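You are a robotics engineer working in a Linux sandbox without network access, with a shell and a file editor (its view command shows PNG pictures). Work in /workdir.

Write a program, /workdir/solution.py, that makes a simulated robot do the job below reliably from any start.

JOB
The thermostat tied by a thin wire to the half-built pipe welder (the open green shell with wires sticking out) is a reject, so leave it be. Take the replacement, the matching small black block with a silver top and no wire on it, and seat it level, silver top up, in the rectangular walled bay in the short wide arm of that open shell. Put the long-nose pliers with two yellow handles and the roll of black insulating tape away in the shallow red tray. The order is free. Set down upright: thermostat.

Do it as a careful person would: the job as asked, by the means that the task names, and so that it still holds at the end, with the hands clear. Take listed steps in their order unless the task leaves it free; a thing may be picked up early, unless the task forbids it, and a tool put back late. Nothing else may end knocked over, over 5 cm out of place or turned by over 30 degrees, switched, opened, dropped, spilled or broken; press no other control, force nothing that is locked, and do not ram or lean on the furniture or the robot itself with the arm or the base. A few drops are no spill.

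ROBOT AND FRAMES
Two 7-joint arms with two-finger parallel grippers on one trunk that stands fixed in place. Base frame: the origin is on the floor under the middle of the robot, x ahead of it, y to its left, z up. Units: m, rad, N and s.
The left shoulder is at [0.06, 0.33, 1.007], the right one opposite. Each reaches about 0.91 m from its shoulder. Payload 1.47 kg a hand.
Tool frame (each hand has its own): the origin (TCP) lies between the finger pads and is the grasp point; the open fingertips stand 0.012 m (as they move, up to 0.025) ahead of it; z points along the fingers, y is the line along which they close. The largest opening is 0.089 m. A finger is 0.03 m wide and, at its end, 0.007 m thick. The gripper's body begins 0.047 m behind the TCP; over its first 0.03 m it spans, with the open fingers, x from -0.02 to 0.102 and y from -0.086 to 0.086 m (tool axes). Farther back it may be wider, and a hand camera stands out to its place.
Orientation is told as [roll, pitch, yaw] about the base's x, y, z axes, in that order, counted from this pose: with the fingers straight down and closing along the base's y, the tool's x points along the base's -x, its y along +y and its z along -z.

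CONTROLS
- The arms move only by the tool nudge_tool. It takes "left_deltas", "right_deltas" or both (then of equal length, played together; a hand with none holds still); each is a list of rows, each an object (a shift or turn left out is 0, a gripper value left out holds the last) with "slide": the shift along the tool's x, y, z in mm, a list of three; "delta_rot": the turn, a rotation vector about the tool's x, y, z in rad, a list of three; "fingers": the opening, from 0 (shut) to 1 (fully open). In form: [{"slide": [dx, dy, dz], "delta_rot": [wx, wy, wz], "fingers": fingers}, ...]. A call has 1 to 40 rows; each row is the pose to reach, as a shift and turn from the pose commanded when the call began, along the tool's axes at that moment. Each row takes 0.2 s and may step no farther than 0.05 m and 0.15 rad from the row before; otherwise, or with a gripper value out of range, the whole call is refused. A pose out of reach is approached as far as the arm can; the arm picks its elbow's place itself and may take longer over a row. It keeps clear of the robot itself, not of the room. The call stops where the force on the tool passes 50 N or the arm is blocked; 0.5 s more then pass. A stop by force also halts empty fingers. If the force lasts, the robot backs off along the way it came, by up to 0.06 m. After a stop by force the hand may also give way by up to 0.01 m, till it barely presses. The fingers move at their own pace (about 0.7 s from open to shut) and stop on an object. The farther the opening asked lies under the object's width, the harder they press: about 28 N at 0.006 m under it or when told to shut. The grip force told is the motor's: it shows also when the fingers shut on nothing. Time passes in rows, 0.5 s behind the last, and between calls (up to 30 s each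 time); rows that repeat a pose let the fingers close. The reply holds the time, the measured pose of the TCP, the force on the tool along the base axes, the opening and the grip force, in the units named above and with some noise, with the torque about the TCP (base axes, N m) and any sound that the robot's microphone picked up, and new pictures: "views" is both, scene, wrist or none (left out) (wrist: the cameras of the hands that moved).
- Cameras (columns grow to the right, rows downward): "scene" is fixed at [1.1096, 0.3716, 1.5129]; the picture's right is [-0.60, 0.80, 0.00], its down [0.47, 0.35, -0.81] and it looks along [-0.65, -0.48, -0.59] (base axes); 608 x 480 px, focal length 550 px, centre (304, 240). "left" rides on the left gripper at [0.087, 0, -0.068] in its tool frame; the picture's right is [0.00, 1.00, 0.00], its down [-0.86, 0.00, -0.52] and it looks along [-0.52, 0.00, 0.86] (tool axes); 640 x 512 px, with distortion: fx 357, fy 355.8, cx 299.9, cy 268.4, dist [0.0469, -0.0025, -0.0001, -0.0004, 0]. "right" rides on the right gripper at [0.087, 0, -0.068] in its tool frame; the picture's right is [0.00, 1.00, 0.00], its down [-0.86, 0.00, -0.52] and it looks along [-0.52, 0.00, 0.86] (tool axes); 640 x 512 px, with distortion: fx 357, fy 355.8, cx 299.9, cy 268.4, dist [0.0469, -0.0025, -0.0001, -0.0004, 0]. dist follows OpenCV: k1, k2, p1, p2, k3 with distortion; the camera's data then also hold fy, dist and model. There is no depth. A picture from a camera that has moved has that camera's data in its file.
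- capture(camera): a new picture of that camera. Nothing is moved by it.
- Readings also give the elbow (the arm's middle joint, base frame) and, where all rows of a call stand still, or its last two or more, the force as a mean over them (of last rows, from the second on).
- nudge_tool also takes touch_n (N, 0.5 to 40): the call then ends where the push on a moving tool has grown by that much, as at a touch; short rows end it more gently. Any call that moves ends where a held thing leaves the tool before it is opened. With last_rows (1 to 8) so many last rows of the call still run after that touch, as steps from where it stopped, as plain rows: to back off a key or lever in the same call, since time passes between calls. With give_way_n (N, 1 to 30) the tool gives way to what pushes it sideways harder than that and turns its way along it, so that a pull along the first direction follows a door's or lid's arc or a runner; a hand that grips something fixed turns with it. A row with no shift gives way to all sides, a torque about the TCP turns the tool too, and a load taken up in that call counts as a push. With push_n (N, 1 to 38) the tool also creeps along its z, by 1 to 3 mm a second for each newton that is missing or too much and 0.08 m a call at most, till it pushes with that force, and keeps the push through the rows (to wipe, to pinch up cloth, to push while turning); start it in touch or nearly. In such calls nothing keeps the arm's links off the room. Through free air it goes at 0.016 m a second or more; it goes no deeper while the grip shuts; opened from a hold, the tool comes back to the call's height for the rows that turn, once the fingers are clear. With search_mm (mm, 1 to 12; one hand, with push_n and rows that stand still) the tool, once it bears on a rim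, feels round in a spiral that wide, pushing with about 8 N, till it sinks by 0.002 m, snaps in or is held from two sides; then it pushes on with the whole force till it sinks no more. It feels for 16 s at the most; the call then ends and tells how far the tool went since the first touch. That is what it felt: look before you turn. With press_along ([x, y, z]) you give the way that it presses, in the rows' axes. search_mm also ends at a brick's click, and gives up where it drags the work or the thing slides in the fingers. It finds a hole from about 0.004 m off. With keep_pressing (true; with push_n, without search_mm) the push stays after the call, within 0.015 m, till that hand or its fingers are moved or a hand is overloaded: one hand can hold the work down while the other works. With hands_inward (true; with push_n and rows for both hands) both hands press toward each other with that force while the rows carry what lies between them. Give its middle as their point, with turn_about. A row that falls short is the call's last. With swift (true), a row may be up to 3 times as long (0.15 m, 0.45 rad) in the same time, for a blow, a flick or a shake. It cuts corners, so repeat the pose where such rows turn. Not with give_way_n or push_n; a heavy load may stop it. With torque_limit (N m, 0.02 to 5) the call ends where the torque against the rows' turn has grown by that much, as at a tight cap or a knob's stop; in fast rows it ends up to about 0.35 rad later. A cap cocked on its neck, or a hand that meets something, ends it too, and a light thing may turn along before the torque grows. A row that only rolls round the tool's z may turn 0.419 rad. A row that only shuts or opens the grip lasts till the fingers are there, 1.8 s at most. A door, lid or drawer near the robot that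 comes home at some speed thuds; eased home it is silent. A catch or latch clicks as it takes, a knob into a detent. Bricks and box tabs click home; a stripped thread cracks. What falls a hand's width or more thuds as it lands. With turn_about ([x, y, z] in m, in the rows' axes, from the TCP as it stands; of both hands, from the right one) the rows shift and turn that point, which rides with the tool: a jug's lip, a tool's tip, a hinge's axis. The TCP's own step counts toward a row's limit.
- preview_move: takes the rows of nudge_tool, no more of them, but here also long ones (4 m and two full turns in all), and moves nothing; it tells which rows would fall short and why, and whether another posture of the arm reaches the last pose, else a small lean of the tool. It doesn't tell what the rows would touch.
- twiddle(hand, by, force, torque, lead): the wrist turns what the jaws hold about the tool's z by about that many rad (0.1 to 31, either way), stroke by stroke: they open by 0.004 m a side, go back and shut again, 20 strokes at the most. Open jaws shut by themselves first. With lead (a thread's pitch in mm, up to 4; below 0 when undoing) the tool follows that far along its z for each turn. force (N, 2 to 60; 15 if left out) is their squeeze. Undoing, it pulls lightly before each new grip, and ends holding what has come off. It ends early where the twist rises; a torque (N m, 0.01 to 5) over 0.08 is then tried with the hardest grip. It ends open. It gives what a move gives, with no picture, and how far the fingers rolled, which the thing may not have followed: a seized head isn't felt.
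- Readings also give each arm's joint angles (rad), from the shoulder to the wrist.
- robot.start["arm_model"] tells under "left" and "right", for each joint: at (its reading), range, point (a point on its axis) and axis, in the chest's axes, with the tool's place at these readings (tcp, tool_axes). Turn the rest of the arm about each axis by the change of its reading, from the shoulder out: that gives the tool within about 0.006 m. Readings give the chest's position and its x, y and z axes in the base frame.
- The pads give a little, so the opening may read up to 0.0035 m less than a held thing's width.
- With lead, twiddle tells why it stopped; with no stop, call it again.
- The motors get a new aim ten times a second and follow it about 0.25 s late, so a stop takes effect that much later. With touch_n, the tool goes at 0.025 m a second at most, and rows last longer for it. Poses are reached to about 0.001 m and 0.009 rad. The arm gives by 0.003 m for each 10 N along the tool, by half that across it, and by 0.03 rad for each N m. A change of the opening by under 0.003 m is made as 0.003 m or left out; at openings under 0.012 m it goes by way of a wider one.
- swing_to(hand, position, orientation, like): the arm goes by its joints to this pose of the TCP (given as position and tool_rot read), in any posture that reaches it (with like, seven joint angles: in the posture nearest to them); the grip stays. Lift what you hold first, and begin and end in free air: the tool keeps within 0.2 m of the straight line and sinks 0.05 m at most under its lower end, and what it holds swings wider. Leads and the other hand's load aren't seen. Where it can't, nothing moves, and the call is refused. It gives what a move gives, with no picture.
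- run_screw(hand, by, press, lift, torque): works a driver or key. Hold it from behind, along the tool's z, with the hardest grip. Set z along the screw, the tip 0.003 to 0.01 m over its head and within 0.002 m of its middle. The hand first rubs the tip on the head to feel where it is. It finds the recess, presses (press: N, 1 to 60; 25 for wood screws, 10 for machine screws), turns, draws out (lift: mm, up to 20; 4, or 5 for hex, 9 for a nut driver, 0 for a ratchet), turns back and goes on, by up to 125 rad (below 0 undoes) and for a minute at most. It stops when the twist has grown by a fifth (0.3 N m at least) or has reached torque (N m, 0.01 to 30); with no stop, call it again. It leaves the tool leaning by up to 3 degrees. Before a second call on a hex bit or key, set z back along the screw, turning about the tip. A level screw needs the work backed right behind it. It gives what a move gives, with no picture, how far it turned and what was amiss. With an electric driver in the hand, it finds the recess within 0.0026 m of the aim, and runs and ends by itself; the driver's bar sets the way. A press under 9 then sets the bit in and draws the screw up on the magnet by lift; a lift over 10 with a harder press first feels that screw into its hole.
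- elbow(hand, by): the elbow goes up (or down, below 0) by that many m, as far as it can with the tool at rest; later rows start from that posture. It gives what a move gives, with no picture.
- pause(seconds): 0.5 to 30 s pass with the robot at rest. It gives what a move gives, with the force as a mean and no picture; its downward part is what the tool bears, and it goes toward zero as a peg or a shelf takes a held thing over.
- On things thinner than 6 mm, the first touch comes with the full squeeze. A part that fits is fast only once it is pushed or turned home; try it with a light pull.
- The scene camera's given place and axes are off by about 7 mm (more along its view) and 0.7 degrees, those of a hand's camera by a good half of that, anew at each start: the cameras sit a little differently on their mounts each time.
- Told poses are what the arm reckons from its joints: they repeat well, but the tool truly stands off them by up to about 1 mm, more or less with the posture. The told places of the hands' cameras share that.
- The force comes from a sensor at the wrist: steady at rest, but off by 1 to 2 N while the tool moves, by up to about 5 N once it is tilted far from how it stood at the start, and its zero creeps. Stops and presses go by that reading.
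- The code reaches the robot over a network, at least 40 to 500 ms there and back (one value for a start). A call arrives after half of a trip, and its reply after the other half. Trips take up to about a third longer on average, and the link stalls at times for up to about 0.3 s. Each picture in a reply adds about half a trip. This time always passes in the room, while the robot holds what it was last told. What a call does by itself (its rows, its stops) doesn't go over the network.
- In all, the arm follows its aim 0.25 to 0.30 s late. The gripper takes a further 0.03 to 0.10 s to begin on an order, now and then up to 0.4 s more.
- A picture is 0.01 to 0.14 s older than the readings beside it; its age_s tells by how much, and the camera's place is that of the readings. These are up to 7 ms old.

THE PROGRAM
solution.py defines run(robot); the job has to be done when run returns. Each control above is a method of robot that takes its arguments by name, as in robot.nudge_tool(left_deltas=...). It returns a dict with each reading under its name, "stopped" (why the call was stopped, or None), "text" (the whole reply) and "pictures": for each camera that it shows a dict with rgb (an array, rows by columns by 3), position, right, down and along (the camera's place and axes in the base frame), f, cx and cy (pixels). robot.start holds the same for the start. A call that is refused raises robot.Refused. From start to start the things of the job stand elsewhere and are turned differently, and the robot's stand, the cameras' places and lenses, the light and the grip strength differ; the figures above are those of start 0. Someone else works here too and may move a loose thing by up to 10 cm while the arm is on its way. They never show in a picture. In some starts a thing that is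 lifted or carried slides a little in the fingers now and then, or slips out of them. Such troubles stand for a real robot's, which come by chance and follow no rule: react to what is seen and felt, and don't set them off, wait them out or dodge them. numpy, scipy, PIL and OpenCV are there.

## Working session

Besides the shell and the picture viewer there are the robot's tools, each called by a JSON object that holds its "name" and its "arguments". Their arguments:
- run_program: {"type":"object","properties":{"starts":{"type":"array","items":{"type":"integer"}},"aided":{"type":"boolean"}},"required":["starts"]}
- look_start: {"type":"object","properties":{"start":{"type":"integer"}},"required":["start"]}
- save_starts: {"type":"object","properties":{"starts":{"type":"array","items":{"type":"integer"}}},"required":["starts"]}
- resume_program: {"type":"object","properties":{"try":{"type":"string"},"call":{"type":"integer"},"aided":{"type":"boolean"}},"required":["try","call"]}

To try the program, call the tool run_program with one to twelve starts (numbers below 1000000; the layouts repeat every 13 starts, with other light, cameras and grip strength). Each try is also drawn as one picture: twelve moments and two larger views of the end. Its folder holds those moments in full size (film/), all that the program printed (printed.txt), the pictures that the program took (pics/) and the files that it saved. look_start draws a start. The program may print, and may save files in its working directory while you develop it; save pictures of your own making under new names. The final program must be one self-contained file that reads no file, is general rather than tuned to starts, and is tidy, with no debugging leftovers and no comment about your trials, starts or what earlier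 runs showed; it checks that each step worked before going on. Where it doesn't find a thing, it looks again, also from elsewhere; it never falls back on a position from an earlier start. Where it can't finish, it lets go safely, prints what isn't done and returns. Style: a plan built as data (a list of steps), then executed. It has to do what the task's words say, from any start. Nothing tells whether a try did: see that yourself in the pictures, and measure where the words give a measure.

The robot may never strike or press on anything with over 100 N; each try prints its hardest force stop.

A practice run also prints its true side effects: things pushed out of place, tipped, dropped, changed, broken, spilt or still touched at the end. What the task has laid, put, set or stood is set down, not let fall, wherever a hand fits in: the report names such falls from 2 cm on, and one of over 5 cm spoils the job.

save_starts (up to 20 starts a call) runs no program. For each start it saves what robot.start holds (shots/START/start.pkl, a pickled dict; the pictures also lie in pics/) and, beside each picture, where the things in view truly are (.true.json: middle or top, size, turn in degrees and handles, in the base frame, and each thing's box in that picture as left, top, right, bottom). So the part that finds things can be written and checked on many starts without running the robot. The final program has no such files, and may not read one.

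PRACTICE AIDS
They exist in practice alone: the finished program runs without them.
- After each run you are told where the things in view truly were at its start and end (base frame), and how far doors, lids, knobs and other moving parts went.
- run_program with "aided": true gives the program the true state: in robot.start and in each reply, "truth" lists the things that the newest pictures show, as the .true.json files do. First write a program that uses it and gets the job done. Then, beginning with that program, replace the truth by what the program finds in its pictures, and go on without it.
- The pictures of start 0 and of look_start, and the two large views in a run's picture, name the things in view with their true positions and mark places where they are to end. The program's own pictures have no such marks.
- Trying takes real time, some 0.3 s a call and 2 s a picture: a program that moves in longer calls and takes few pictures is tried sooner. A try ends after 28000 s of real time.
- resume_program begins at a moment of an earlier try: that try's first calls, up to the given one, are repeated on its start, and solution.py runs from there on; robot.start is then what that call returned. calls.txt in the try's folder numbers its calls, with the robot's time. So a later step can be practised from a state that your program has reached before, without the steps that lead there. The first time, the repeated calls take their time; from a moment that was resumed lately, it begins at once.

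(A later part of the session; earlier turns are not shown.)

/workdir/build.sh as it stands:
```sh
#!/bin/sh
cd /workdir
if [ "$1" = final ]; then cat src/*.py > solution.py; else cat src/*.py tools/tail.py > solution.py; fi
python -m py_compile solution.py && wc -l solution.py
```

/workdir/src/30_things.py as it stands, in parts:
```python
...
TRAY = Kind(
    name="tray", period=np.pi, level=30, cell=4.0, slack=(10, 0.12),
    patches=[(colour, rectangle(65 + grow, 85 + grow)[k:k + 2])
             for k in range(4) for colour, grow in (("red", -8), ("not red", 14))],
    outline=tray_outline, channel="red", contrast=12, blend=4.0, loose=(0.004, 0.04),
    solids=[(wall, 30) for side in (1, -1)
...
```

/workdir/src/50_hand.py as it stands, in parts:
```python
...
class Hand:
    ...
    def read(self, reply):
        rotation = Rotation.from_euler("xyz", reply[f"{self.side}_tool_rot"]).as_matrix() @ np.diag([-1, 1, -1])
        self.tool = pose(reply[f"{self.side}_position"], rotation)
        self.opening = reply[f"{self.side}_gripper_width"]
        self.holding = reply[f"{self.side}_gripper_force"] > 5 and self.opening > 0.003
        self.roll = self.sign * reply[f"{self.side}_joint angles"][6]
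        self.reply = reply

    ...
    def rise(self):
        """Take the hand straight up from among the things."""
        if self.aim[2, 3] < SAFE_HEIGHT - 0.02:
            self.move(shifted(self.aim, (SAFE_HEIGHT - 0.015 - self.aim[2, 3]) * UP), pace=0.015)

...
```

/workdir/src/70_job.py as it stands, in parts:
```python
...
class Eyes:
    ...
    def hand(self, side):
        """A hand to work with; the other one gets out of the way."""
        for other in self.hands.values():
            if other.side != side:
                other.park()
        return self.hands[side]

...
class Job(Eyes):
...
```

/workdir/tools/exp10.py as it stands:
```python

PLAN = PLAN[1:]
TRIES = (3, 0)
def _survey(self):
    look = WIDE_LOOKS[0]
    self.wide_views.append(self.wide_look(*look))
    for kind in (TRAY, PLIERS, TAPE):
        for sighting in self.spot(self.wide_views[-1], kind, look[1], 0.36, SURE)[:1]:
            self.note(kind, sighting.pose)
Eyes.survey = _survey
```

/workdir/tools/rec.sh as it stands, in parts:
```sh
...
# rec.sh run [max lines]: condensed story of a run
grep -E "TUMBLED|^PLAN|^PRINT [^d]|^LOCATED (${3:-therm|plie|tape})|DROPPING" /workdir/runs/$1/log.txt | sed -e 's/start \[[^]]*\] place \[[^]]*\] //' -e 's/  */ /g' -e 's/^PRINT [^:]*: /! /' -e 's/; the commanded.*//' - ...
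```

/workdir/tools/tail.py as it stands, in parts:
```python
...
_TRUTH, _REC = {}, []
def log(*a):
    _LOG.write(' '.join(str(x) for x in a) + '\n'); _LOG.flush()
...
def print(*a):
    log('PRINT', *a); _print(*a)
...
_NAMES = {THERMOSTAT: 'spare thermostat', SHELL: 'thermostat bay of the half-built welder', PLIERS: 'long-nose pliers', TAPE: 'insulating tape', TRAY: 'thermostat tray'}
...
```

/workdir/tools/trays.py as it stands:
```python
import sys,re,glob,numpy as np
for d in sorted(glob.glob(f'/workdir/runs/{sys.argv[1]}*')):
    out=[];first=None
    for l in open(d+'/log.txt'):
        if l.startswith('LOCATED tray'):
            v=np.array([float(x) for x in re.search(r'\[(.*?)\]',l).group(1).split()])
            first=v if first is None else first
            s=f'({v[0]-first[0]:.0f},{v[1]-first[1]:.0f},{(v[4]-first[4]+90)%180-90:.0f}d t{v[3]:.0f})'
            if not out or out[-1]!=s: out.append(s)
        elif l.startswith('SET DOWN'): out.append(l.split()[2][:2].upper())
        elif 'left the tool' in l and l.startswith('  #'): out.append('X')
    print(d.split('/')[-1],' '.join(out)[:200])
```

{"name": "run_program", "arguments": {"starts": [1309,1322,1335,1348,1361,1374,1387,1400], "aided": true}}

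```text
start 1309: the program ran to its end; ended at 109 s after 41 calls; force stops 0; side effects: none; picture: runs/030_start1309/film.png
truly, at the start (base frame, m): spare thermostat middle [0.58, -0.03, 0.815], turned -165.0 degrees; thermostat bay of the half-built welder top [0.582, 0.229, 0.802], turned -73.0 degrees; long-nose pliers middle [0.642, -0.078, 0.805], turned -178.0 degrees; thermostat tray middle [0.778, -0.219, 0.82], turned -14.0 degrees; insulating tape middle [0.599, -0.28, 0.809], turned 18.0 degrees; cord brown core middle [0.611, 0.207, 0.822]; long-nose pliers moving arm middle [0.615, -0.1, 0.805], turned to 0.0 degrees (shut 0.0, open -14.0); short red lamp lead middle [0.615, 0.247, 0.826]; half-built pipe welder middle [0.589, 0.222, 0.82], turned -73.0 degrees; short lead sleeve middle [0.619, 0.255, 0.829], turned -23.0 degrees; rubber band middle [0.591, 0.295, 0.822]; bubble wrap middle [0.588, 0.322, 0.82], its own corners [[0.592, 0.369, 0.817], [0.612, 0.295, 0.827], [0.63, 0.283, 0.826], [0.6, 0.365, 0.809]], 44% lying open; long red lamp lead middle [0.652, 0.216, 0.825]; cord blue core middle [0.659, 0.197, 0.823]; splice sleeve middle [0.668, 0.213, 0.827], turned -23.0 degrees; thermostat capillary middle [0.653, 0.263, 0.823]
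truly, at the end (base frame, m): spare thermostat middle [0.58, -0.03, 0.815], turned -165.0 degrees; thermostat bay of the half-built welder top [0.582, 0.229, 0.802], turned -73.0 degrees; long-nose pliers middle [0.782, -0.21, 0.816], turned -134.0 degrees; thermostat tray middle [0.786, -0.216, 0.819], turned -14.0 degrees; insulating tape middle [0.771, -0.173, 0.818], turned -31.0 degrees; rubber band middle [0.586, 0.521, 0.814]; bubble wrap middle [0.594, 0.496, 0.813], its own corners [[0.598, 0.451, 0.819], [0.562, 0.519, 0.822], [0.555, 0.514, 0.808], [0.592, 0.451, 0.808]], 39% lying open; wrapped heating plate middle [0.595, 0.504, 0.811], turned 118.0 degrees; taped sheet of dot stickers middle [0.537, 0.41, 0.768], its own corners [[0.527, 0.43, 0.748], [0.527, 0.39, 0.748], [0.548, 0.39, 0.788], [0.548, 0.43, 0.788]], 53% lying open; bubble wrap middle [0.588, 0.322, 0.82], its own corners [[0.592, 0.369, 0.817], [0.612, 0.295, 0.827], [0.63, 0.283, 0.826], [0.6, 0.365, 0.809]], 44% lying open; steel stand foot middle [0.622, 0.423, 0.809], turned -63.0 degrees; rubber band middle [0.591, 0.295, 0.822]; wide sleeve middle [0.643, 0.394, 0.801], turned -33.0 degrees; half-built pipe welder middle [0.589, 0.222, 0.82], turned -73.0 degrees; flat heat sink middle [0.65, 0.535, 0.808], turned 45.0 degrees; taped sheet of dot stickers middle [0.532, 0.305, 0.754], its own corners [[0.518, 0.34, 0.72], [0.518, 0.27, 0.72], [0.548, 0.27, 0.788], [0.548, 0.34, 0.788]], 46% lying open
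truly, parts that move: long-nose pliers moving arm turns from 0 (shut) to -14 (open) degrees: 0 at the start, -14 to 0 on the way, 0 at the end; finished welder dial turns from 0 (shut) to 240 (open) degrees: 0 at the start, 0 to 0 on the way, 0 at the end
done: put the insulating tape in the red tray
done: put the long-nose pliers in the red tray

start 1322: the program ran to its end; ended at 137 s after 52 calls; force stops 0; side effects: none; picture: runs/030_start1322/film.png
truly, at the start (base frame, m): spare thermostat middle [0.58, -0.03, 0.815], turned -165.0 degrees; thermostat bay of the half-built welder top [0.582, 0.229, 0.802], turned -73.0 degrees; long-nose pliers middle [0.642, -0.078, 0.805], turned -178.0 degrees; thermostat tray middle [0.778, -0.219, 0.82], turned -14.0 degrees; insulating tape middle [0.599, -0.28, 0.809], turned 18.0 degrees; cord brown core middle [0.611, 0.207, 0.822]; short red lamp lead middle [0.615, 0.247, 0.826]; black lamp link middle [0.605, 0.231, 0.813]; half-built pipe welder middle [0.589, 0.222, 0.82], turned -73.0 degrees; short lead sleeve middle [0.619, 0.255, 0.829], turned -23.0 degrees; rubber band middle [0.591, 0.295, 0.822]; bubble wrap middle [0.588, 0.322, 0.82], its own corners [[0.592, 0.369, 0.817], [0.612, 0.295, 0.827], [0.63, 0.283, 0.826], [0.6, 0.365, 0.809]], 44% lying open; long red lamp lead middle [0.652, 0.216, 0.825]; cord blue core middle [0.659, 0.197, 0.823]; splice sleeve middle [0.668, 0.213, 0.827], turned -23.0 degrees; thermostat capillary middle [0.653, 0.263, 0.823]
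truly, at the end (base frame, m): spare thermostat middle [0.58, -0.03, 0.815], turned -165.0 degrees; thermostat bay of the half-built welder top [0.582, 0.229, 0.802], turned -73.0 degrees; long-nose pliers middle [0.785, -0.21, 0.816], turned -136.0 degrees; thermostat tray middle [0.788, -0.217, 0.819], turned -17.0 degrees; insulating tape middle [0.778, -0.173, 0.817], turned -34.0 degrees; rubber band middle [0.586, 0.521, 0.814]; bubble wrap middle [0.594, 0.496, 0.813], its own corners [[0.598, 0.451, 0.819], [0.562, 0.519, 0.822], [0.555, 0.514, 0.808], [0.592, 0.451, 0.808]], 39% lying open; wrapped heating plate middle [0.595, 0.504, 0.811], turned 118.0 degrees; taped sheet of dot stickers middle [0.537, 0.41, 0.768], its own corners [[0.527, 0.43, 0.748], [0.527, 0.39, 0.748], [0.548, 0.39, 0.788], [0.548, 0.43, 0.788]], 53% lying open; bubble wrap middle [0.588, 0.322, 0.82], its own corners [[0.592, 0.369, 0.817], [0.612, 0.295, 0.827], [0.63, 0.283, 0.826], [0.6, 0.365, 0.809]], 44% lying open; steel stand foot middle [0.622, 0.423, 0.809], turned -63.0 degrees; rubber band middle [0.591, 0.295, 0.822]; wide sleeve middle [0.643, 0.394, 0.801], turned -33.0 degrees; half-built pipe welder middle [0.589, 0.222, 0.82], turned -73.0 degrees; flat heat sink middle [0.65, 0.535, 0.808], turned 45.0 degrees; taped sheet of dot stickers middle [0.532, 0.305, 0.754], its own corners [[0.518, 0.34, 0.72], [0.518, 0.27, 0.72], [0.548, 0.27, 0.788], [0.548, 0.34, 0.788]], 46% lying open
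truly, parts that move: long-nose pliers moving arm turns from 0 (shut) to -14 (open) degrees: 0 at the start, -14 to 0 on the way, 0 at the end; finished welder dial turns from 0 (shut) to 240 (open) degrees: 0 at the start, 0 to 0 on the way, 0 at the end
put the long-nose pliers in the red tray: the right arm stopped in row 4 (right hand): the held thing left the tool; the commanded pose is now the measured one; looking again
done: put the insulating tape in the red tray
done: put the long-nose pliers in the red tray

start 1335: the program ran to its end; ended at 101 s after 41 calls; force stops 0; side effects: none; picture: runs/030_start1335/film.png
truly, at the start (base frame, m): spare thermostat middle [0.58, -0.03, 0.815], turned -165.0 degrees; thermostat bay of the half-built welder top [0.582, 0.229, 0.802], turned -73.0 degrees; long-nose pliers middle [0.642, -0.078, 0.805], turned -178.0 degrees; thermostat tray middle [0.778, -0.219, 0.82], turned -14.0 degrees; insulating tape middle [0.599, -0.28, 0.809], turned 18.0 degrees; cord brown core middle [0.611, 0.207, 0.822]; long-nose pliers moving arm middle [0.615, -0.1, 0.805], turned to 0.0 degrees (shut 0.0, open -14.0); black lamp link middle [0.605, 0.231, 0.813]; short red lamp lead middle [0.615, 0.247, 0.826]; half-built pipe welder middle [0.589, 0.222, 0.82], turned -73.0 degrees; short lead sleeve middle [0.619, 0.255, 0.829], turned -23.0 degrees; rubber band middle [0.591, 0.295, 0.822]; long red lamp lead middle [0.652, 0.216, 0.825]; cord blue core middle [0.659, 0.197, 0.823]; bubble wrap middle [0.588, 0.322, 0.82], its own corners [[0.592, 0.369, 0.817], [0.612, 0.295, 0.827], [0.63, 0.283, 0.826], [0.6, 0.365, 0.809]], 44% lying open; splice sleeve middle [0.668, 0.213, 0.827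], turned -23.0 degrees
truly, at the end (base frame, m): spare thermostat middle [0.58, -0.03, 0.815], turned -165.0 degrees; thermostat bay of the half-built welder top [0.582, 0.229, 0.802], turned -73.0 degrees; long-nose pliers middle [0.753, -0.203, 0.817], turned -137.0 degrees; thermostat tray middle [0.758, -0.209, 0.82], turned -18.0 degrees; insulating tape middle [0.747, -0.152, 0.818], turned -61.0 degrees; bubble wrap middle [0.594, 0.496, 0.813], its own corners [[0.598, 0.451, 0.819], [0.562, 0.519, 0.822], [0.555, 0.514, 0.808], [0.592, 0.451, 0.808]], 39% lying open; wrapped heating plate middle [0.595, 0.504, 0.811], turned 118.0 degrees; taped sheet of dot stickers middle [0.537, 0.41, 0.768], its own corners [[0.527, 0.43, 0.748], [0.527, 0.39, 0.748], [0.548, 0.39, 0.788], [0.548, 0.43, 0.788]], 53% lying open; bubble wrap middle [0.588, 0.322, 0.82], its own corners [[0.592, 0.369, 0.817], [0.612, 0.295, 0.827], [0.63, 0.283, 0.826], [0.6, 0.365, 0.809]], 44% lying open; steel stand foot middle [0.622, 0.423, 0.809], turned -63.0 degrees; rubber band middle [0.591, 0.295, 0.822]; wide sleeve middle [0.643, 0.394, 0.801], turned -33.0 degrees; half-built pipe welder middle [0.589, 0.222, 0.82], turned -73.0 degrees; flat heat sink middle [0.65, 0.535, 0.808], turned 45.0 degrees; taped sheet of dot stickers middle [0.532, 0.305, 0.754], its own corners [[0.518, 0.34, 0.72], [0.518, 0.27, 0.72], [0.548, 0.27, 0.788], [0.548, 0.34, 0.788]], 46% lying open; flat heat sink middle [0.668, 0.458, 0.808], turned 36.0 degrees
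truly, parts that move: long-nose pliers moving arm turns from 0 (shut) to -14 (open) degrees: 0 at the start, -14 to 0 on the way, 0 at the end; finished welder dial turns from 0 (shut) to 240 (open) degrees: 0 at the start, 0 to 0 on the way, 0 at the end
done: put the insulating tape in the red tray
done: put the long-nose pliers in the red tray

start 1348: the program ran to its end; ended at 109 s after 41 calls; force stops 0; side effects: none; picture: runs/030_start1348/film.png
truly, at the start (base frame, m): spare thermostat middle [0.58, -0.03, 0.815], turned -165.0 degrees; thermostat bay of the half-built welder top [0.582, 0.229, 0.802], turned -73.0 degrees; long-nose pliers middle [0.642, -0.078, 0.805], turned -178.0 degrees; thermostat tray middle [0.778, -0.219, 0.82], turned -14.0 degrees; insulating tape middle [0.599, -0.28, 0.809], turned 18.0 degrees; cord brown core middle [0.611, 0.207, 0.822]; black lamp link middle [0.605, 0.231, 0.813]; long-nose pliers moving arm middle [0.615, -0.1, 0.805], turned to 0.0 degrees (shut 0.0, open -14.0); short red lamp lead middle [0.615, 0.247, 0.826]; half-built pipe welder middle [0.589, 0.222, 0.82], turned -73.0 degrees; short lead sleeve middle [0.619, 0.255, 0.829], turned -23.0 degrees; rubber band middle [0.591, 0.295, 0.822]; long red lamp lead middle [0.652, 0.216, 0.825]; cord blue core middle [0.659, 0.197, 0.823]; cord grommet middle [0.666, 0.106, 0.808], turned -76.0 degrees; splice sleeve middle [0.668, 0.213, 0.827], turned -23.0 degrees
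truly, at the end (base frame, m): spare thermostat middle [0.58, -0.03, 0.815], turned -165.0 degrees; thermostat bay of the half-built welder top [0.582, 0.229, 0.802], turned -73.0 degrees; long-nose pliers middle [0.777, -0.216, 0.816], turned -137.0 degrees; thermostat tray middle [0.774, -0.219, 0.819], turned -19.0 degrees; insulating tape middle [0.773, -0.178, 0.819], turned 45.0 degrees; bubble wrap middle [0.594, 0.496, 0.813], its own corners [[0.598, 0.451, 0.819], [0.562, 0.519, 0.822], [0.555, 0.514, 0.808], [0.592, 0.451, 0.808]], 39% lying open; wrapped heating plate middle [0.595, 0.504, 0.811], turned 118.0 degrees; taped sheet of dot stickers middle [0.537, 0.41, 0.768], its own corners [[0.527, 0.43, 0.748], [0.527, 0.39, 0.748], [0.548, 0.39, 0.788], [0.548, 0.43, 0.788]], 53% lying open; bubble wrap middle [0.588, 0.322, 0.82], its own corners [[0.592, 0.369, 0.817], [0.612, 0.295, 0.827], [0.63, 0.283, 0.826], [0.6, 0.365, 0.809]], 44% lying open; steel stand foot middle [0.622, 0.423, 0.809], turned -63.0 degrees; rubber band middle [0.591, 0.295, 0.822]; wide sleeve middle [0.643, 0.394, 0.801], turned -33.0 degrees; half-built pipe welder middle [0.589, 0.222, 0.82], turned -73.0 degrees; flat heat sink middle [0.65, 0.535, 0.808], turned 45.0 degrees; taped sheet of dot stickers middle [0.532, 0.305, 0.754], its own corners [[0.518, 0.34, 0.72], [0.518, 0.27, 0.72], [0.548, 0.27, 0.788], [0.548, 0.34, 0.788]], 46% lying open; flat heat sink middle [0.668, 0.458, 0.808], turned 36.0 degrees
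truly, parts that move: long-nose pliers moving arm turns from 0 (shut) to -14 (open) degrees: 0 at the start, -14 to 0 on the way, 0 at the end; finished welder dial turns from 0 (shut) to 240 (open) degrees: 0 at the start, 0 to 0 on the way, 0 at the end
done: put the insulating tape in the red tray
done: put the long-nose pliers in the red tray

start 1361: the program ran to its end; ended at 137 s after 44 calls; force stops 0; side effects: welder cover was pushed out of place; test plug was pushed out of place; thermostat tray was pushed out of place; test flex was pushed out of place; picture: runs/030_start1361/film.png
truly, at the start (base frame, m): spare thermostat middle [0.58, -0.03, 0.815], turned -165.0 degrees; thermostat bay of the half-built welder top [0.582, 0.229, 0.802], turned -73.0 degrees; long-nose pliers middle [0.642, -0.078, 0.805], turned -178.0 degrees; thermostat tray middle [0.778, -0.219, 0.82], turned -14.0 degrees; insulating tape middle [0.599, -0.28, 0.809], turned 18.0 degrees; cord brown core middle [0.611, 0.207, 0.822]; short red lamp lead middle [0.615, 0.247, 0.826]; half-built pipe welder middle [0.589, 0.222, 0.82], turned -73.0 degrees; short lead sleeve middle [0.619, 0.255, 0.829], turned -23.0 degrees; rubber band middle [0.591, 0.295, 0.822]; long-nose pliers moving arm middle [0.615, -0.1, 0.805], turned to 0.0 degrees (shut 0.0, open -14.0); bubble wrap middle [0.588, 0.322, 0.82], its own corners [[0.592, 0.369, 0.817], [0.612, 0.295, 0.827], [0.63, 0.283, 0.826], [0.6, 0.365, 0.809]], 44% lying open; long red lamp lead middle [0.652, 0.216, 0.825]; cord blue core middle [0.659, 0.197, 0.823]; splice sleeve middle [0.668, 0.213, 0.827], turned -23.0 degrees; thermostat capillary middle [0.653, 0.263, 0.823]
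truly, at the end (base frame, m): spare thermostat middle [0.58, -0.03, 0.815], turned -165.0 degrees; thermostat bay of the half-built welder top [0.582, 0.229, 0.802], turned -73.0 degrees; long-nose pliers middle [0.642, -0.078, 0.805], turned -178.0 degrees; thermostat tray middle [0.93, -0.219, 0.815], turned -16.0 degrees; insulating tape middle [0.926, -0.167, 0.814], turned 72.0 degrees; rubber band middle [0.586, 0.521, 0.814]; bubble wrap middle [0.594, 0.496, 0.813], its own corners [[0.598, 0.451, 0.819], [0.562, 0.519, 0.822], [0.555, 0.514, 0.808], [0.592, 0.451, 0.808]], 39% lying open; wrapped heating plate middle [0.595, 0.504, 0.811], turned 118.0 degrees; taped sheet of dot stickers middle [0.537, 0.41, 0.768], its own corners [[0.527, 0.43, 0.748], [0.527, 0.39, 0.748], [0.548, 0.39, 0.788], [0.548, 0.43, 0.788]], 53% lying open; bubble wrap middle [0.588, 0.322, 0.82], its own corners [[0.592, 0.369, 0.817], [0.612, 0.295, 0.827], [0.63, 0.283, 0.826], [0.6, 0.365, 0.809]], 44% lying open; steel stand foot middle [0.622, 0.423, 0.809], turned -63.0 degrees; rubber band middle [0.591, 0.295, 0.822]; half-built pipe welder middle [0.589, 0.222, 0.82], turned -73.0 degrees; flat heat sink middle [0.65, 0.535, 0.808], turned 45.0 degrees; taped sheet of dot stickers middle [0.532, 0.305, 0.754], its own corners [[0.518, 0.34, 0.72], [0.518, 0.27, 0.72], [0.548, 0.27, 0.788], [0.548, 0.34, 0.788]], 46% lying open; flat heat sink middle [0.668, 0.458, 0.808], turned 36.0 degrees
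truly, parts that move: long-nose pliers moving arm turns from 0 (shut) to -14 (open) degrees: 0 at the start, 0 to 0 on the way, 0 at the end; finished welder dial turns from 0 (shut) to 240 (open) degrees: 0 at the start, 0 to 0 on the way, 0 at the end
put the insulating tape in the red tray: the fingers met something beside the tape; looking again
put the long-nose pliers in the red tray: there is no way to move the tape
done: put the insulating tape in the red tray
NOT DONE: put the long-nose pliers in the red tray

start 1374: the program ran to its end; ended at 151 s after 56 calls; force stops 0; side effects: none; picture: runs/030_start1374/film.png
truly, at the start (base frame, m): spare thermostat middle [0.58, -0.03, 0.815], turned -165.0 degrees; thermostat bay of the half-built welder top [0.582, 0.229, 0.802], turned -73.0 degrees; long-nose pliers middle [0.642, -0.078, 0.805], turned -178.0 degrees; thermostat tray middle [0.778, -0.219, 0.82], turned -14.0 degrees; insulating tape middle [0.599, -0.28, 0.809], turned 18.0 degrees; cord brown core middle [0.611, 0.207, 0.822]; short red lamp lead middle [0.615, 0.247, 0.826]; black lamp link middle [0.605, 0.231, 0.813]; half-built pipe welder middle [0.589, 0.222, 0.82], turned -73.0 degrees; short lead sleeve middle [0.619, 0.255, 0.829], turned -23.0 degrees; rubber band middle [0.591, 0.295, 0.822]; bubble wrap middle [0.588, 0.322, 0.82], its own corners [[0.592, 0.369, 0.817], [0.612, 0.295, 0.827], [0.63, 0.283, 0.826], [0.6, 0.365, 0.809]], 44% lying open; long red lamp lead middle [0.652, 0.216, 0.825]; cord blue core middle [0.659, 0.197, 0.823]; splice sleeve middle [0.668, 0.213, 0.827], turned -23.0 degrees; thermostat capillary middle [0.653, 0.263, 0.823]
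truly, at the end (base frame, m): spare thermostat middle [0.58, -0.03, 0.815], turned -165.0 degrees; thermostat bay of the half-built welder top [0.582, 0.229, 0.802], turned -73.0 degrees; long-nose pliers middle [0.779, -0.216, 0.815], turned -136.0 degrees; thermostat tray middle [0.782, -0.218, 0.818], turned -14.0 degrees; insulating tape middle [0.766, -0.169, 0.818], turned -52.0 degrees; rubber band middle [0.586, 0.521, 0.814]; bubble wrap middle [0.594, 0.496, 0.813], its own corners [[0.598, 0.451, 0.819], [0.562, 0.519, 0.822], [0.555, 0.514, 0.808], [0.592, 0.451, 0.808]], 39% lying open; wrapped heating plate middle [0.595, 0.504, 0.811], turned 118.0 degrees; taped sheet of dot stickers middle [0.537, 0.41, 0.768], its own corners [[0.527, 0.43, 0.748], [0.527, 0.39, 0.748], [0.548, 0.39, 0.788], [0.548, 0.43, 0.788]], 53% lying open; bubble wrap middle [0.588, 0.322, 0.82], its own corners [[0.592, 0.369, 0.817], [0.612, 0.295, 0.827], [0.63, 0.283, 0.826], [0.6, 0.365, 0.809]], 44% lying open; steel stand foot middle [0.622, 0.423, 0.809], turned -63.0 degrees; rubber band middle [0.591, 0.295, 0.822]; wide sleeve middle [0.643, 0.394, 0.801], turned -33.0 degrees; half-built pipe welder middle [0.589, 0.222, 0.82], turned -73.0 degrees; flat heat sink middle [0.65, 0.535, 0.808], turned 45.0 degrees; taped sheet of dot stickers middle [0.532, 0.305, 0.754], its own corners [[0.518, 0.34, 0.72], [0.518, 0.27, 0.72], [0.548, 0.27, 0.788], [0.548, 0.34, 0.788]], 46% lying open
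truly, parts that move: long-nose pliers moving arm turns from 0 (shut) to -14 (open) degrees: 0 at the start, -14 to 0 on the way, 0 at the end; finished welder dial turns from 0 (shut) to 240 (open) degrees: 0 at the start, 0 to 0 on the way, 0 at the end
put the insulating tape in the red tray: the tape has slid too far in the fingers; looking again
done: put the insulating tape in the red tray
done: put the long-nose pliers in the red tray

start 1387: the program ran to its end; ended at 107 s after 41 calls; force stops 0; side effects: none; picture: runs/030_start1387/film.png
truly, at the start (base frame, m): spare thermostat middle [0.58, -0.03, 0.815], turned -165.0 degrees; thermostat bay of the half-built welder top [0.582, 0.229, 0.802], turned -73.0 degrees; long-nose pliers middle [0.642, -0.078, 0.805], turned -178.0 degrees; thermostat tray middle [0.778, -0.219, 0.82], turned -14.0 degrees; insulating tape middle [0.599, -0.28, 0.809], turned 18.0 degrees; cord brown core middle [0.611, 0.207, 0.822]; black lamp link middle [0.605, 0.231, 0.813]; short red lamp lead middle [0.615, 0.247, 0.826]; half-built pipe welder middle [0.589, 0.222, 0.82], turned -73.0 degrees; short lead sleeve middle [0.619, 0.255, 0.829], turned -23.0 degrees; long-nose pliers moving arm middle [0.615, -0.1, 0.805], turned to 0.0 degrees (shut 0.0, open -14.0); rubber band middle [0.591, 0.295, 0.822]; long red lamp lead middle [0.652, 0.216, 0.825]; cord blue core middle [0.659, 0.197, 0.823]; cord grommet middle [0.666, 0.106, 0.808], turned -76.0 degrees; splice sleeve middle [0.668, 0.213, 0.827], turned -23.0 degrees
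truly, at the end (base frame, m): spare thermostat middle [0.58, -0.03, 0.815], turned -165.0 degrees; thermostat bay of the half-built welder top [0.582, 0.229, 0.802], turned -73.0 degrees; long-nose pliers middle [0.762, -0.21, 0.816], turned -135.0 degrees; thermostat tray middle [0.773, -0.219, 0.819], turned -16.0 degrees; insulating tape middle [0.755, -0.172, 0.819], turned -29.0 degrees; rubber band middle [0.586, 0.521, 0.814]; bubble wrap middle [0.594, 0.496, 0.813], its own corners [[0.598, 0.451, 0.819], [0.562, 0.519, 0.822], [0.555, 0.514, 0.808], [0.592, 0.451, 0.808]], 39% lying open; wrapped heating plate middle [0.595, 0.504, 0.811], turned 118.0 degrees; taped sheet of dot stickers middle [0.537, 0.41, 0.768], its own corners [[0.527, 0.43, 0.748], [0.527, 0.39, 0.748], [0.548, 0.39, 0.788], [0.548, 0.43, 0.788]], 53% lying open; bubble wrap middle [0.588, 0.322, 0.82], its own corners [[0.592, 0.369, 0.817], [0.612, 0.295, 0.827], [0.63, 0.283, 0.826], [0.6, 0.365, 0.809]], 44% lying open; steel stand foot middle [0.622, 0.423, 0.809], turned -63.0 degrees; rubber band middle [0.591, 0.295, 0.822]; wide sleeve middle [0.643, 0.394, 0.801], turned -33.0 degrees; half-built pipe welder middle [0.589, 0.222, 0.82], turned -73.0 degrees; flat heat sink middle [0.65, 0.535, 0.808], turned 45.0 degrees; taped sheet of dot stickers middle [0.532, 0.305, 0.754], its own corners [[0.518, 0.34, 0.72], [0.518, 0.27, 0.72], [0.548, 0.27, 0.788], [0.548, 0.34, 0.788]], 46% lying open
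truly, parts that move: long-nose pliers moving arm turns from 0 (shut) to -14 (open) degrees: 0 at the start, -14 to 0 on the way, 0 at the end; finished welder dial turns from 0 (shut) to 240 (open) degrees: 0 at the start, 0 to 0 on the way, 0 at the end
put the long-nose pliers in the red tray: the pair of pliers has slipped in the fingers; looking again
done: put the insulating tape in the red tray
done: put the long-nose pliers in the red tray

start 1400: the program ran to its end; ended at 98 s after 41 calls; force stops 0; side effects: none; picture: runs/030_start1400/film.png
truly, at the start (base frame, m): spare thermostat middle [0.58, -0.03, 0.815], turned -165.0 degrees; thermostat bay of the half-built welder top [0.582, 0.229, 0.802], turned -73.0 degrees; long-nose pliers middle [0.642, -0.078, 0.805], turned -178.0 degrees; thermostat tray middle [0.778, -0.219, 0.82], turned -14.0 degrees; insulating tape middle [0.599, -0.28, 0.809], turned 18.0 degrees; cord brown core middle [0.611, 0.207, 0.822]; short red lamp lead middle [0.614, 0.248, 0.826]; black lamp link middle [0.605, 0.231, 0.813]; half-built pipe welder middle [0.589, 0.222, 0.82], turned -73.0 degrees; short lead sleeve middle [0.619, 0.255, 0.829], turned -23.0 degrees; rubber band middle [0.591, 0.295, 0.822]; bubble wrap middle [0.588, 0.322, 0.82], its own corners [[0.592, 0.369, 0.817], [0.612, 0.295, 0.827], [0.63, 0.283, 0.826], [0.6, 0.365, 0.809]], 44% lying open; long red lamp lead middle [0.652, 0.216, 0.825]; cord blue core middle [0.659, 0.197, 0.823]; splice sleeve middle [0.668, 0.213, 0.827], turned -23.0 degrees; thermostat capillary middle [0.653, 0.263, 0.823]
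truly, at the end (base frame, m): spare thermostat middle [0.58, -0.03, 0.815], turned -165.0 degrees; thermostat bay of the half-built welder top [0.582, 0.229, 0.802], turned -73.0 degrees; long-nose pliers middle [0.774, -0.21, 0.815], turned -137.0 degrees; thermostat tray middle [0.777, -0.223, 0.818], turned -17.0 degrees; insulating tape middle [0.758, -0.176, 0.815], turned -36.0 degrees; rubber band middle [0.586, 0.521, 0.814]; bubble wrap middle [0.594, 0.497, 0.813], its own corners [[0.598, 0.451, 0.819], [0.562, 0.519, 0.822], [0.555, 0.514, 0.808], [0.592, 0.451, 0.808]], 39% lying open; wrapped heating plate middle [0.595, 0.504, 0.811], turned 118.0 degrees; taped sheet of dot stickers middle [0.537, 0.411, 0.768], its own corners [[0.527, 0.431, 0.748], [0.527, 0.391, 0.748], [0.548, 0.391, 0.788], [0.548, 0.431, 0.788]], 53% lying open; bubble wrap middle [0.588, 0.322, 0.82], its own corners [[0.592, 0.369, 0.817], [0.612, 0.295, 0.827], [0.63, 0.283, 0.826], [0.6, 0.365, 0.809]], 44% lying open; steel stand foot middle [0.622, 0.423, 0.809], turned -63.0 degrees; rubber band middle [0.591, 0.295, 0.822]; wide sleeve middle [0.643, 0.394, 0.801], turned -33.0 degrees; half-built pipe welder middle [0.589, 0.222, 0.82], turned -73.0 degrees; flat heat sink middle [0.65, 0.536, 0.808], turned 45.0 degrees; taped sheet of dot stickers middle [0.532, 0.305, 0.754], its own corners [[0.518, 0.34, 0.72], [0.518, 0.27, 0.72], [0.548, 0.27, 0.788], [0.548, 0.34, 0.788]], 46% lying open
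truly, parts that move: long-nose pliers moving arm turns from 0 (shut) to -14 (open) degrees: 0 at the start, -14 to 0 on the way, 0 at the end; finished welder dial turns from 0 (shut) to 240 (open) degrees: 0 at the start, 0 to 0 on the way, 0 at the end
done: put the insulating tape in the red tray
done: put the long-nose pliers in the red tray
```

```bash
cd /workdir && ./build.sh >/dev/null; python tools/trays.py 030; grep -vE "spot|aslant|mount|TROUBLE" runs/030_start1361/log.txt | sed -e 's/ q \[[^]]*\] el [0-9.]*//' -e 's/  */ /g' -e 's/nudge //' -e 's/; the commanded.*//'  | cut -c1-200 | head -48
```

```text
030_start1309 (0,0,0d t3) TA (7,4,0d t2) PA (8,4,0d t2) (7,5,0d t2) (7,4,0d t2)
030_start1322 (0,0,0d t3) TA (9,3,-2d t2) X (10,3,-2d t2) PA (10,3,-2d t2) (10,3,-3d t2)
030_start1335 (0,0,0d t3) TA (-20,10,-2d t2) PA (-20,11,-4d t3)
030_start1348 (0,0,0d t3) TA (-5,1,-5d t4) PA (-4,2,-5d t3) (-5,1,-5d t3) (-4,1,-5d t3)
030_start1361 (0,0,0d t3) TA (13,-2,-2d t1) (152,2,-2d t1) (152,1,-2d t1) (152,2,-2d t1) (152,1,-2d t1)
030_start1374 (0,0,0d t3) TA (-2,-1,0d t1) TA (6,1,3d t0) (6,0,3d t0) PA (3,2,0d t3) (4,2,0d t3) (3,2,0d t3)
030_start1387 (0,0,0d t3) TA (-5,-2,-4d t4) PA X (-5,1,-2d t3) (-5,2,-2d t3)
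030_start1400 (0,0,0d t3) TA (-1,2,-2d t1) (-1,3,-2d t1) PA (-2,-4,-3d t2)
 #1 5.7 l n=25 [0.4003, 0.4505, 1.0806] w 0.0887 0.1 F [0.1, 0.2, -0.5] 
 #2 11.5 r n=25 [0.5635, -0.2924, 1.2005] w 0.0365 0.2 F [0.3, 0.1, -0.1] PIC 
 #3 16.8 r n=8 [0.7243, -0.2269, 0.9952] w 0.0365 0.2 F [0.5, 0.1, -0.1] PIC 
LOCATED tray [ 777.8 -219.9 804.8 3.1 166. ] TRUE [0.778, -0.219, 0.82] yaw -14.0 tilt 3 [0.8, 0.84]
 #4 19.3 r n=7 [0.5388, -0.285, 0.9455] w 0.0365 0.0 F [0.0, 0.4, -0.1] PIC 
LOCATED tape [ 599.1 -279.8 798.9 0.3 0. ] TRUE [0.599, -0.28, 0.809] yaw 18.0 tilt 0 [0.8, 0.819]
PLAN tape right Tray cost 11.3 pads [ 0. 0. 11.] open 78 lean 7>4 tilt 0>3 start [ 599.1 -279.8 798.9 0.3 -30. ] place [ 769.6 -178.6 804.6 3.1 30.9] gaps pick 48.9 place 3.0 body 13.0 5.2s
 #5 26.7 r n=7 [0.595, -0.2777, 0.8783] w 0.0777 0.1 F [0.3, 0.8, -0.2] PIC 
 refit tape support 0.98 moved [-1.1 -0.2 -1. -5.4 25.7 0. ] TRUE [0.599, -0.28, 0.809] yaw 18.0 tilt 0 [0.8, 0.819]
 #6 28.0 r n=2 [0.5975, -0.279, 0.8526] w 0.0777 0.0 F [0.3, 0.8, -0.2] 
 #7 29.9 r n=6 [0.5967, -0.2785, 0.8231] w 0.0777 0.0 F [0.6, 0.2, -0.1] touch 
 #8 31.8 r n=1 [0.5975, -0.2791, 0.8235] w 0.0609 27.4 F [0.3, 1.1, 0.5] 
 #9 34.2 r n=8 [0.5971, -0.2788, 0.8726] w 0.0609 28.0 F [0.2, 0.4, -0.7] PIC 
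 held tape support 0.97 moved [-0.2 0. 0.3 -0.3 -8.5 0.3] at [ 597.5 -279.3 847.3 0.9 -29.9] 0.0s TRUE [0.6, -0.28, 0.859] yaw 18.0 tilt 0 [0.849, 0.868]
 #10 37.5 r n=12 [0.7694, -0.1758, 0.8726] w 0.0609 27.8 F [0.1, 0.2, -0.6] PIC 
 held tape support 0.95 moved [ 0.1 -0.1 -0.2 0.8 37.3 -1.4] at [ 769.6 -177. 847.1 4.7 30.8] 0.1s TRUE [0.772, -0.175, 0.858] yaw 79.0 tilt 2 [0.848, 0.869]
 refit tray support 0.98 moved [ 0.1 0.9 0.6 -1. 9.7 1.8] TRUE [0.778, -0.219, 0.82] yaw -14.0 tilt 3 [0.8, 0.84]
 #11 40.3 r n=9 [0.7679, -0.1774, 0.8404] w 0.0609 27.7 F [0.2, 0.3, -0.6] touch 
 #12 42.6 r n=8 [0.7678, -0.1788, 0.83] w 0.0609 27.9 F [0.0, 0.2, 0.2] touch 
SET DOWN tape off [ 0. -0.1 -0.6 -1.7 -2.6 3.8] tips 2.1
 #13 43.8 r n=1 [0.7679, -0.1788, 0.83] w 0.0655 0.1 F [0.3, 0.1, 0.5] 
 #14 45.5 r n=4 [0.7684, -0.1788, 0.8854] w 0.0655 0.2 F [0.3, 0.5, -0.2] 
 #15 47.2 r n=5 [0.7194, -0.2291, 0.996] w 0.0357 0.0 F [0.0, 0.2, 0.0] PIC 
LOCATED tray [ 790.8 -221.6 801.7 1. 164.5] TRUE [0.791, -0.222, 0.817] yaw -15.0 tilt 1 [0.8, 0.834]
 #16 48.9 r n=3 [0.7236, -0.1835, 0.9448] w 0.0357 0.0 F [0.6, 0.3, -0.2] PIC 
 #17 50.6 r n=4 [0.7216, -0.1837, 1.0496] w 0.0357 0.1 F [0.4, 0.4, -0.1] PIC 
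 #18 52.5 r n=5 [0.6691, -0.1967, 0.9282] w 0.0357 0.0 F [0.4, 0.1, -0.1] PIC 
 #19 54.5 r n=5 [0.7247, -0.1832, 0.9658] w 0.0357 0.0 F [0.6, 0.6, -0.3] PIC 
 #20 56.0 r n=3 [0.7116, -0.125, 0.965] w 0.0357 0.1 F [0.4, 0.4, -0.2] PIC 
 TUMBLED tape match -0.20 at [788.2 -32.2 834.3 133.2 -6.9] 5.5s TRUE [0.927, -0.168, 0.814] yaw 74.0 tilt 1 [0.804, 0.824]
 TUMBLED tape match 0.60 at [ 835.7 -353.5 832.5 74.4 -80. ] 1.5s TRUE [0.927, -0.168, 0.814] yaw 74.0 tilt 1 [0.804, 0.824]
 #21 65.4 r n=7 [0.7198, -0.3578, 0.9277] w 0.0357 0.0 F [0.4, 0.3, -0.2] PIC 
 #22 67.3 r n=5 [0.7764, -0.3599, 0.9652] w 0.0357 0.1 F [0.1, 0.2, -0.2] PIC 
 #23 68.9 r n=3 [0.7738, -0.42, 0.9646] w 0.0357 0.0 F [0.1, 0.4, 0.1] PIC 
 TUMBLED tape match 0.28 at [ 804.6 -367. 820.6 41.9 -92.2] 4.6s TRUE [0.927, -0.168, 0.814] yaw 74.0 tilt 1 [0.804, 0.824]
 #24 76.4 r n=10 [0.5635, -0.293, 1.201] w 0.0357 0.0 F [0.4, 0.2, 0.0] PIC 
 #25 79.9 r n=12 [0.8432, -0.1828, 0.9276] w 0.0357 0.1 F [0.8, 0.3, 0.2] PIC 
 #26 81.4 r n=3 [0.832, -0.1241, 0.9276] w 0.0357 0.1 F [-0.1, 0.2, 0.2] PIC 
LOCATED tape [ 927.4 -167.8 807.1 2.7 -0. ] TRUE [0.927, -0.168, 0.814] yaw 74.0 tilt 1 [0.804, 0.824]
PLAN tape right Tray cost 21.0 pads [ 0. 0. 13.8] open 78 lean 53>50 tilt 3>1 start [ 927.4 -167.8 807.1 2.7 15. ] place [ 778.4 -176.6 803.2 1. 14.5] gaps pick 21.0 place 1.7 body 7.0 4.4s
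 #27 90.1 r n=6 [0.9019, -0.1727, 0.8851] w 0.0777 0.0 F [0.5, -0.2, -0.3] PIC 
 refit tape support 0.99 moved [-0.2 0. -0.1 3.2 6.5 0. ] TRUE [0.927, -0.168, 0.814] yaw 74.0 tilt 1 [0.804, 0.824]
 #28 91.4 r n=2 [0.9211, -0.1682, 0.8707] w 0.0777 0.0 F [0.5, 0.1, 0.0] 
 #29 93.5 r n=7 [0.9221, -0.1677, 0.8528] w 0.0777 0.1 F [0.2, 0.1, 0.3] touch stopped in row 7 (right hand): the force on the tool changed by as much as was asked
PRINT put the insulating tape in the red tray: the fingers met something beside the tape; looking again
 #30 94.8 r n=3 [0.9211, -0.1682, 0.8839] w 0.0777 0.0 F [0.3, 0.3, -0.1] 
 #31 97.2 r n=7 [0.7319, -0.2295, 0.9965] w 0.036 0.0 F [0.5, 0.6, -0.4] PIC 
 #32 99.3 r n=4 [0.8321, -0.2312, 0.976] w 0.036 0.1 F [0.2, 0.1, -0.1] PIC 
```

```bash
cd /workdir && cat > solution.py <<'EOF'
def run(robot):
    for k in range(22):
        r = robot.capture(camera="scene")
        T = {t["name"]: t for t in r["truth"]}
        print(k, *[f'{n[-4:]} {T[n].get("centre")} {T[n].get("yaw")} {T[n].get("tilt")} |' for n in ("thermostat tray", "finished welder plug") if n in T])
    print(robot.pause(seconds=0.5)["time"])
EOF
```

```text
(no output)
```

{"name": "resume_program", "arguments": {"try": "030_start1361", "call": 15, "aided": true}}

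```text
start 1361: the program ran to its end; ended at 55 s after 23 calls; force stops 0; side effects: test plug was pushed out of place; welder cover was pushed out of place; thermostat tray was pushed out of place; test flex was pushed out of place; picture: runs/031_start1361/film.png
truly, at the start (base frame, m): spare thermostat middle [0.58, -0.03, 0.815], turned -165.0 degrees; thermostat bay of the half-built welder top [0.582, 0.229, 0.802], turned -73.0 degrees; long-nose pliers middle [0.642, -0.078, 0.805], turned -178.0 degrees; thermostat tray middle [0.778, -0.219, 0.82], turned -14.0 degrees; insulating tape middle [0.599, -0.28, 0.809], turned 18.0 degrees; cord brown core middle [0.611, 0.207, 0.822]; short red lamp lead middle [0.615, 0.247, 0.826]; half-built pipe welder middle [0.589, 0.222, 0.82], turned -73.0 degrees; short lead sleeve middle [0.619, 0.255, 0.829], turned -23.0 degrees; rubber band middle [0.591, 0.295, 0.822]; long-nose pliers moving arm middle [0.615, -0.1, 0.805], turned to 0.0 degrees (shut 0.0, open -14.0); bubble wrap middle [0.588, 0.322, 0.82], its own corners [[0.592, 0.369, 0.817], [0.612, 0.295, 0.827], [0.63, 0.283, 0.826], [0.6, 0.365, 0.809]], 44% lying open; long red lamp lead middle [0.652, 0.216, 0.825]; cord blue core middle [0.659, 0.197, 0.823]; splice sleeve middle [0.668, 0.213, 0.827], turned -23.0 degrees; thermostat capillary middle [0.653, 0.263, 0.823]
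truly, at the end (base frame, m): spare thermostat middle [0.58, -0.03, 0.815], turned -165.0 degrees; thermostat bay of the half-built welder top [0.582, 0.229, 0.802], turned -73.0 degrees; long-nose pliers middle [0.642, -0.078, 0.805], turned -178.0 degrees; thermostat tray middle [0.933, -0.22, 0.816], turned -14.0 degrees; insulating tape middle [0.927, -0.168, 0.814], turned 74.0 degrees; finished welder flex middle [0.819, -0.337, 0.806]; long-nose pliers moving arm middle [0.615, -0.1, 0.805], turned to 0.0 degrees (shut 0.0, open -14.0); finished welder dial middle [0.916, -0.387, 0.853], turned to 0.0 degrees (shut 0.0, open 240.0); half-built welder flex middle [0.791, -0.021, 0.804]; finished pipe welder middle [0.896, -0.39, 0.823], turned 180.0 degrees; wide sleeve middle [0.756, 0.016, 0.801], turned -60.0 degrees; steel test plate middle [0.91, -0.398, 0.801], turned -90.0 degrees; long brass bolt middle [0.91, -0.047, 0.806], turned 64.0 degrees; wide sleeve middle [0.808, 0.016, 0.801], turned 9.0 degrees; wide sleeve middle [0.774, 0.027, 0.801], turned -40.0 degrees; long brass bolt middle [0.917, -0.046, 0.813], turned 132.0 degrees
truly, parts that move: long-nose pliers moving arm turns from 0 (shut) to -14 (open) degrees: 0 at the start, 0 to 0 on the way, 0 at the end; finished welder dial turns from 0 (shut) to 240 (open) degrees: 0 at the start, 0 to 0 on the way, 0 at the end
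0 tray [0.797, -0.223, 0.817] -14.0 1 | plug [0.956, -0.278, 0.808] -1.0 90 |
1 tray [0.846, -0.232, 0.816] 0.0 0 |
2 tray [0.927, -0.219, 0.817] -4.0 1 |
3 tray [0.924, -0.218, 0.817] -6.0 1 |
4 tray [0.924, -0.218, 0.817] -8.0 1 |
5 tray [0.928, -0.218, 0.817] -9.0 1 |
6 tray [0.933, -0.22, 0.817] -10.0 1 |
7 tray [0.937, -0.222, 0.816] -11.0 0 |
8 tray [0.934, -0.22, 0.816] -13.0 1 |
9 tray [0.933, -0.22, 0.816] -13.0 0 |
10 tray [0.933, -0.22, 0.816] -14.0 1 |
11 tray [0.933, -0.22, 0.816] -14.0 1 |
12 tray [0.933, -0.22, 0.816] -14.0 1 |
13 tray [0.933, -0.22, 0.816] -14.0 1 |
14 tray [0.933, -0.22, 0.816] -14.0 1 |
15 tray [0.933, -0.22, 0.816] -14.0 1 |
16 tray [0.933, -0.22, 0.816] -14.0 1 |
17 tray [0.933, -0.22, 0.816] -14.0 1 |
18 tray [0.933, -0.22, 0.816] -14.0 1 |
19 tray [0.933, -0.22, 0.816] -14.0 1 |
20 tray [0.933, -0.22, 0.816] -14.0 1 |
21 tray [0.933, -0.22, 0.816] -14.0 1 |
55.1
```

```bash
cd /workdir && cat > tools/exp11.py <<'EOF'

PLAN = PLAN[:1]
TRIES = (3,)
_let_go = Job.let_go
def _watch(self, hand, tag, n):
    out = []
    for k in range(n):
        hand.robot.capture(camera="scene")
        t = _TRUTH[_NAMES[TRAY]]
        out.append(f"({(t['centre'][0] - 0.778) * 1e3:.0f},{(t['centre'][1] + 0.219) * 1e3:.0f},t{t['tilt']},F{np.linalg.norm(hand.reply['right_wrist_force']):.0f})")
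        hand.read(hand.robot.pause(seconds=0.5))
    log('WATCH', tag, *out)
def let_go(self, plan):
    was = plan.hand.holding
    _let_go(self, plan)
    if was:
        _watch(self, plan.hand, 'in ', 10)
        plan.hand.rise()
        _watch(self, plan.hand, 'out', 8)
        raise SystemError
Job.let_go = let_go
_run2 = run
def run(robot):
    try: _run2(robot)
    except SystemError: pass
EOF
cat src/*.py tools/tail.py tools/exp10.py tools/exp11.py > solution.py
```

```text
(no output)
```

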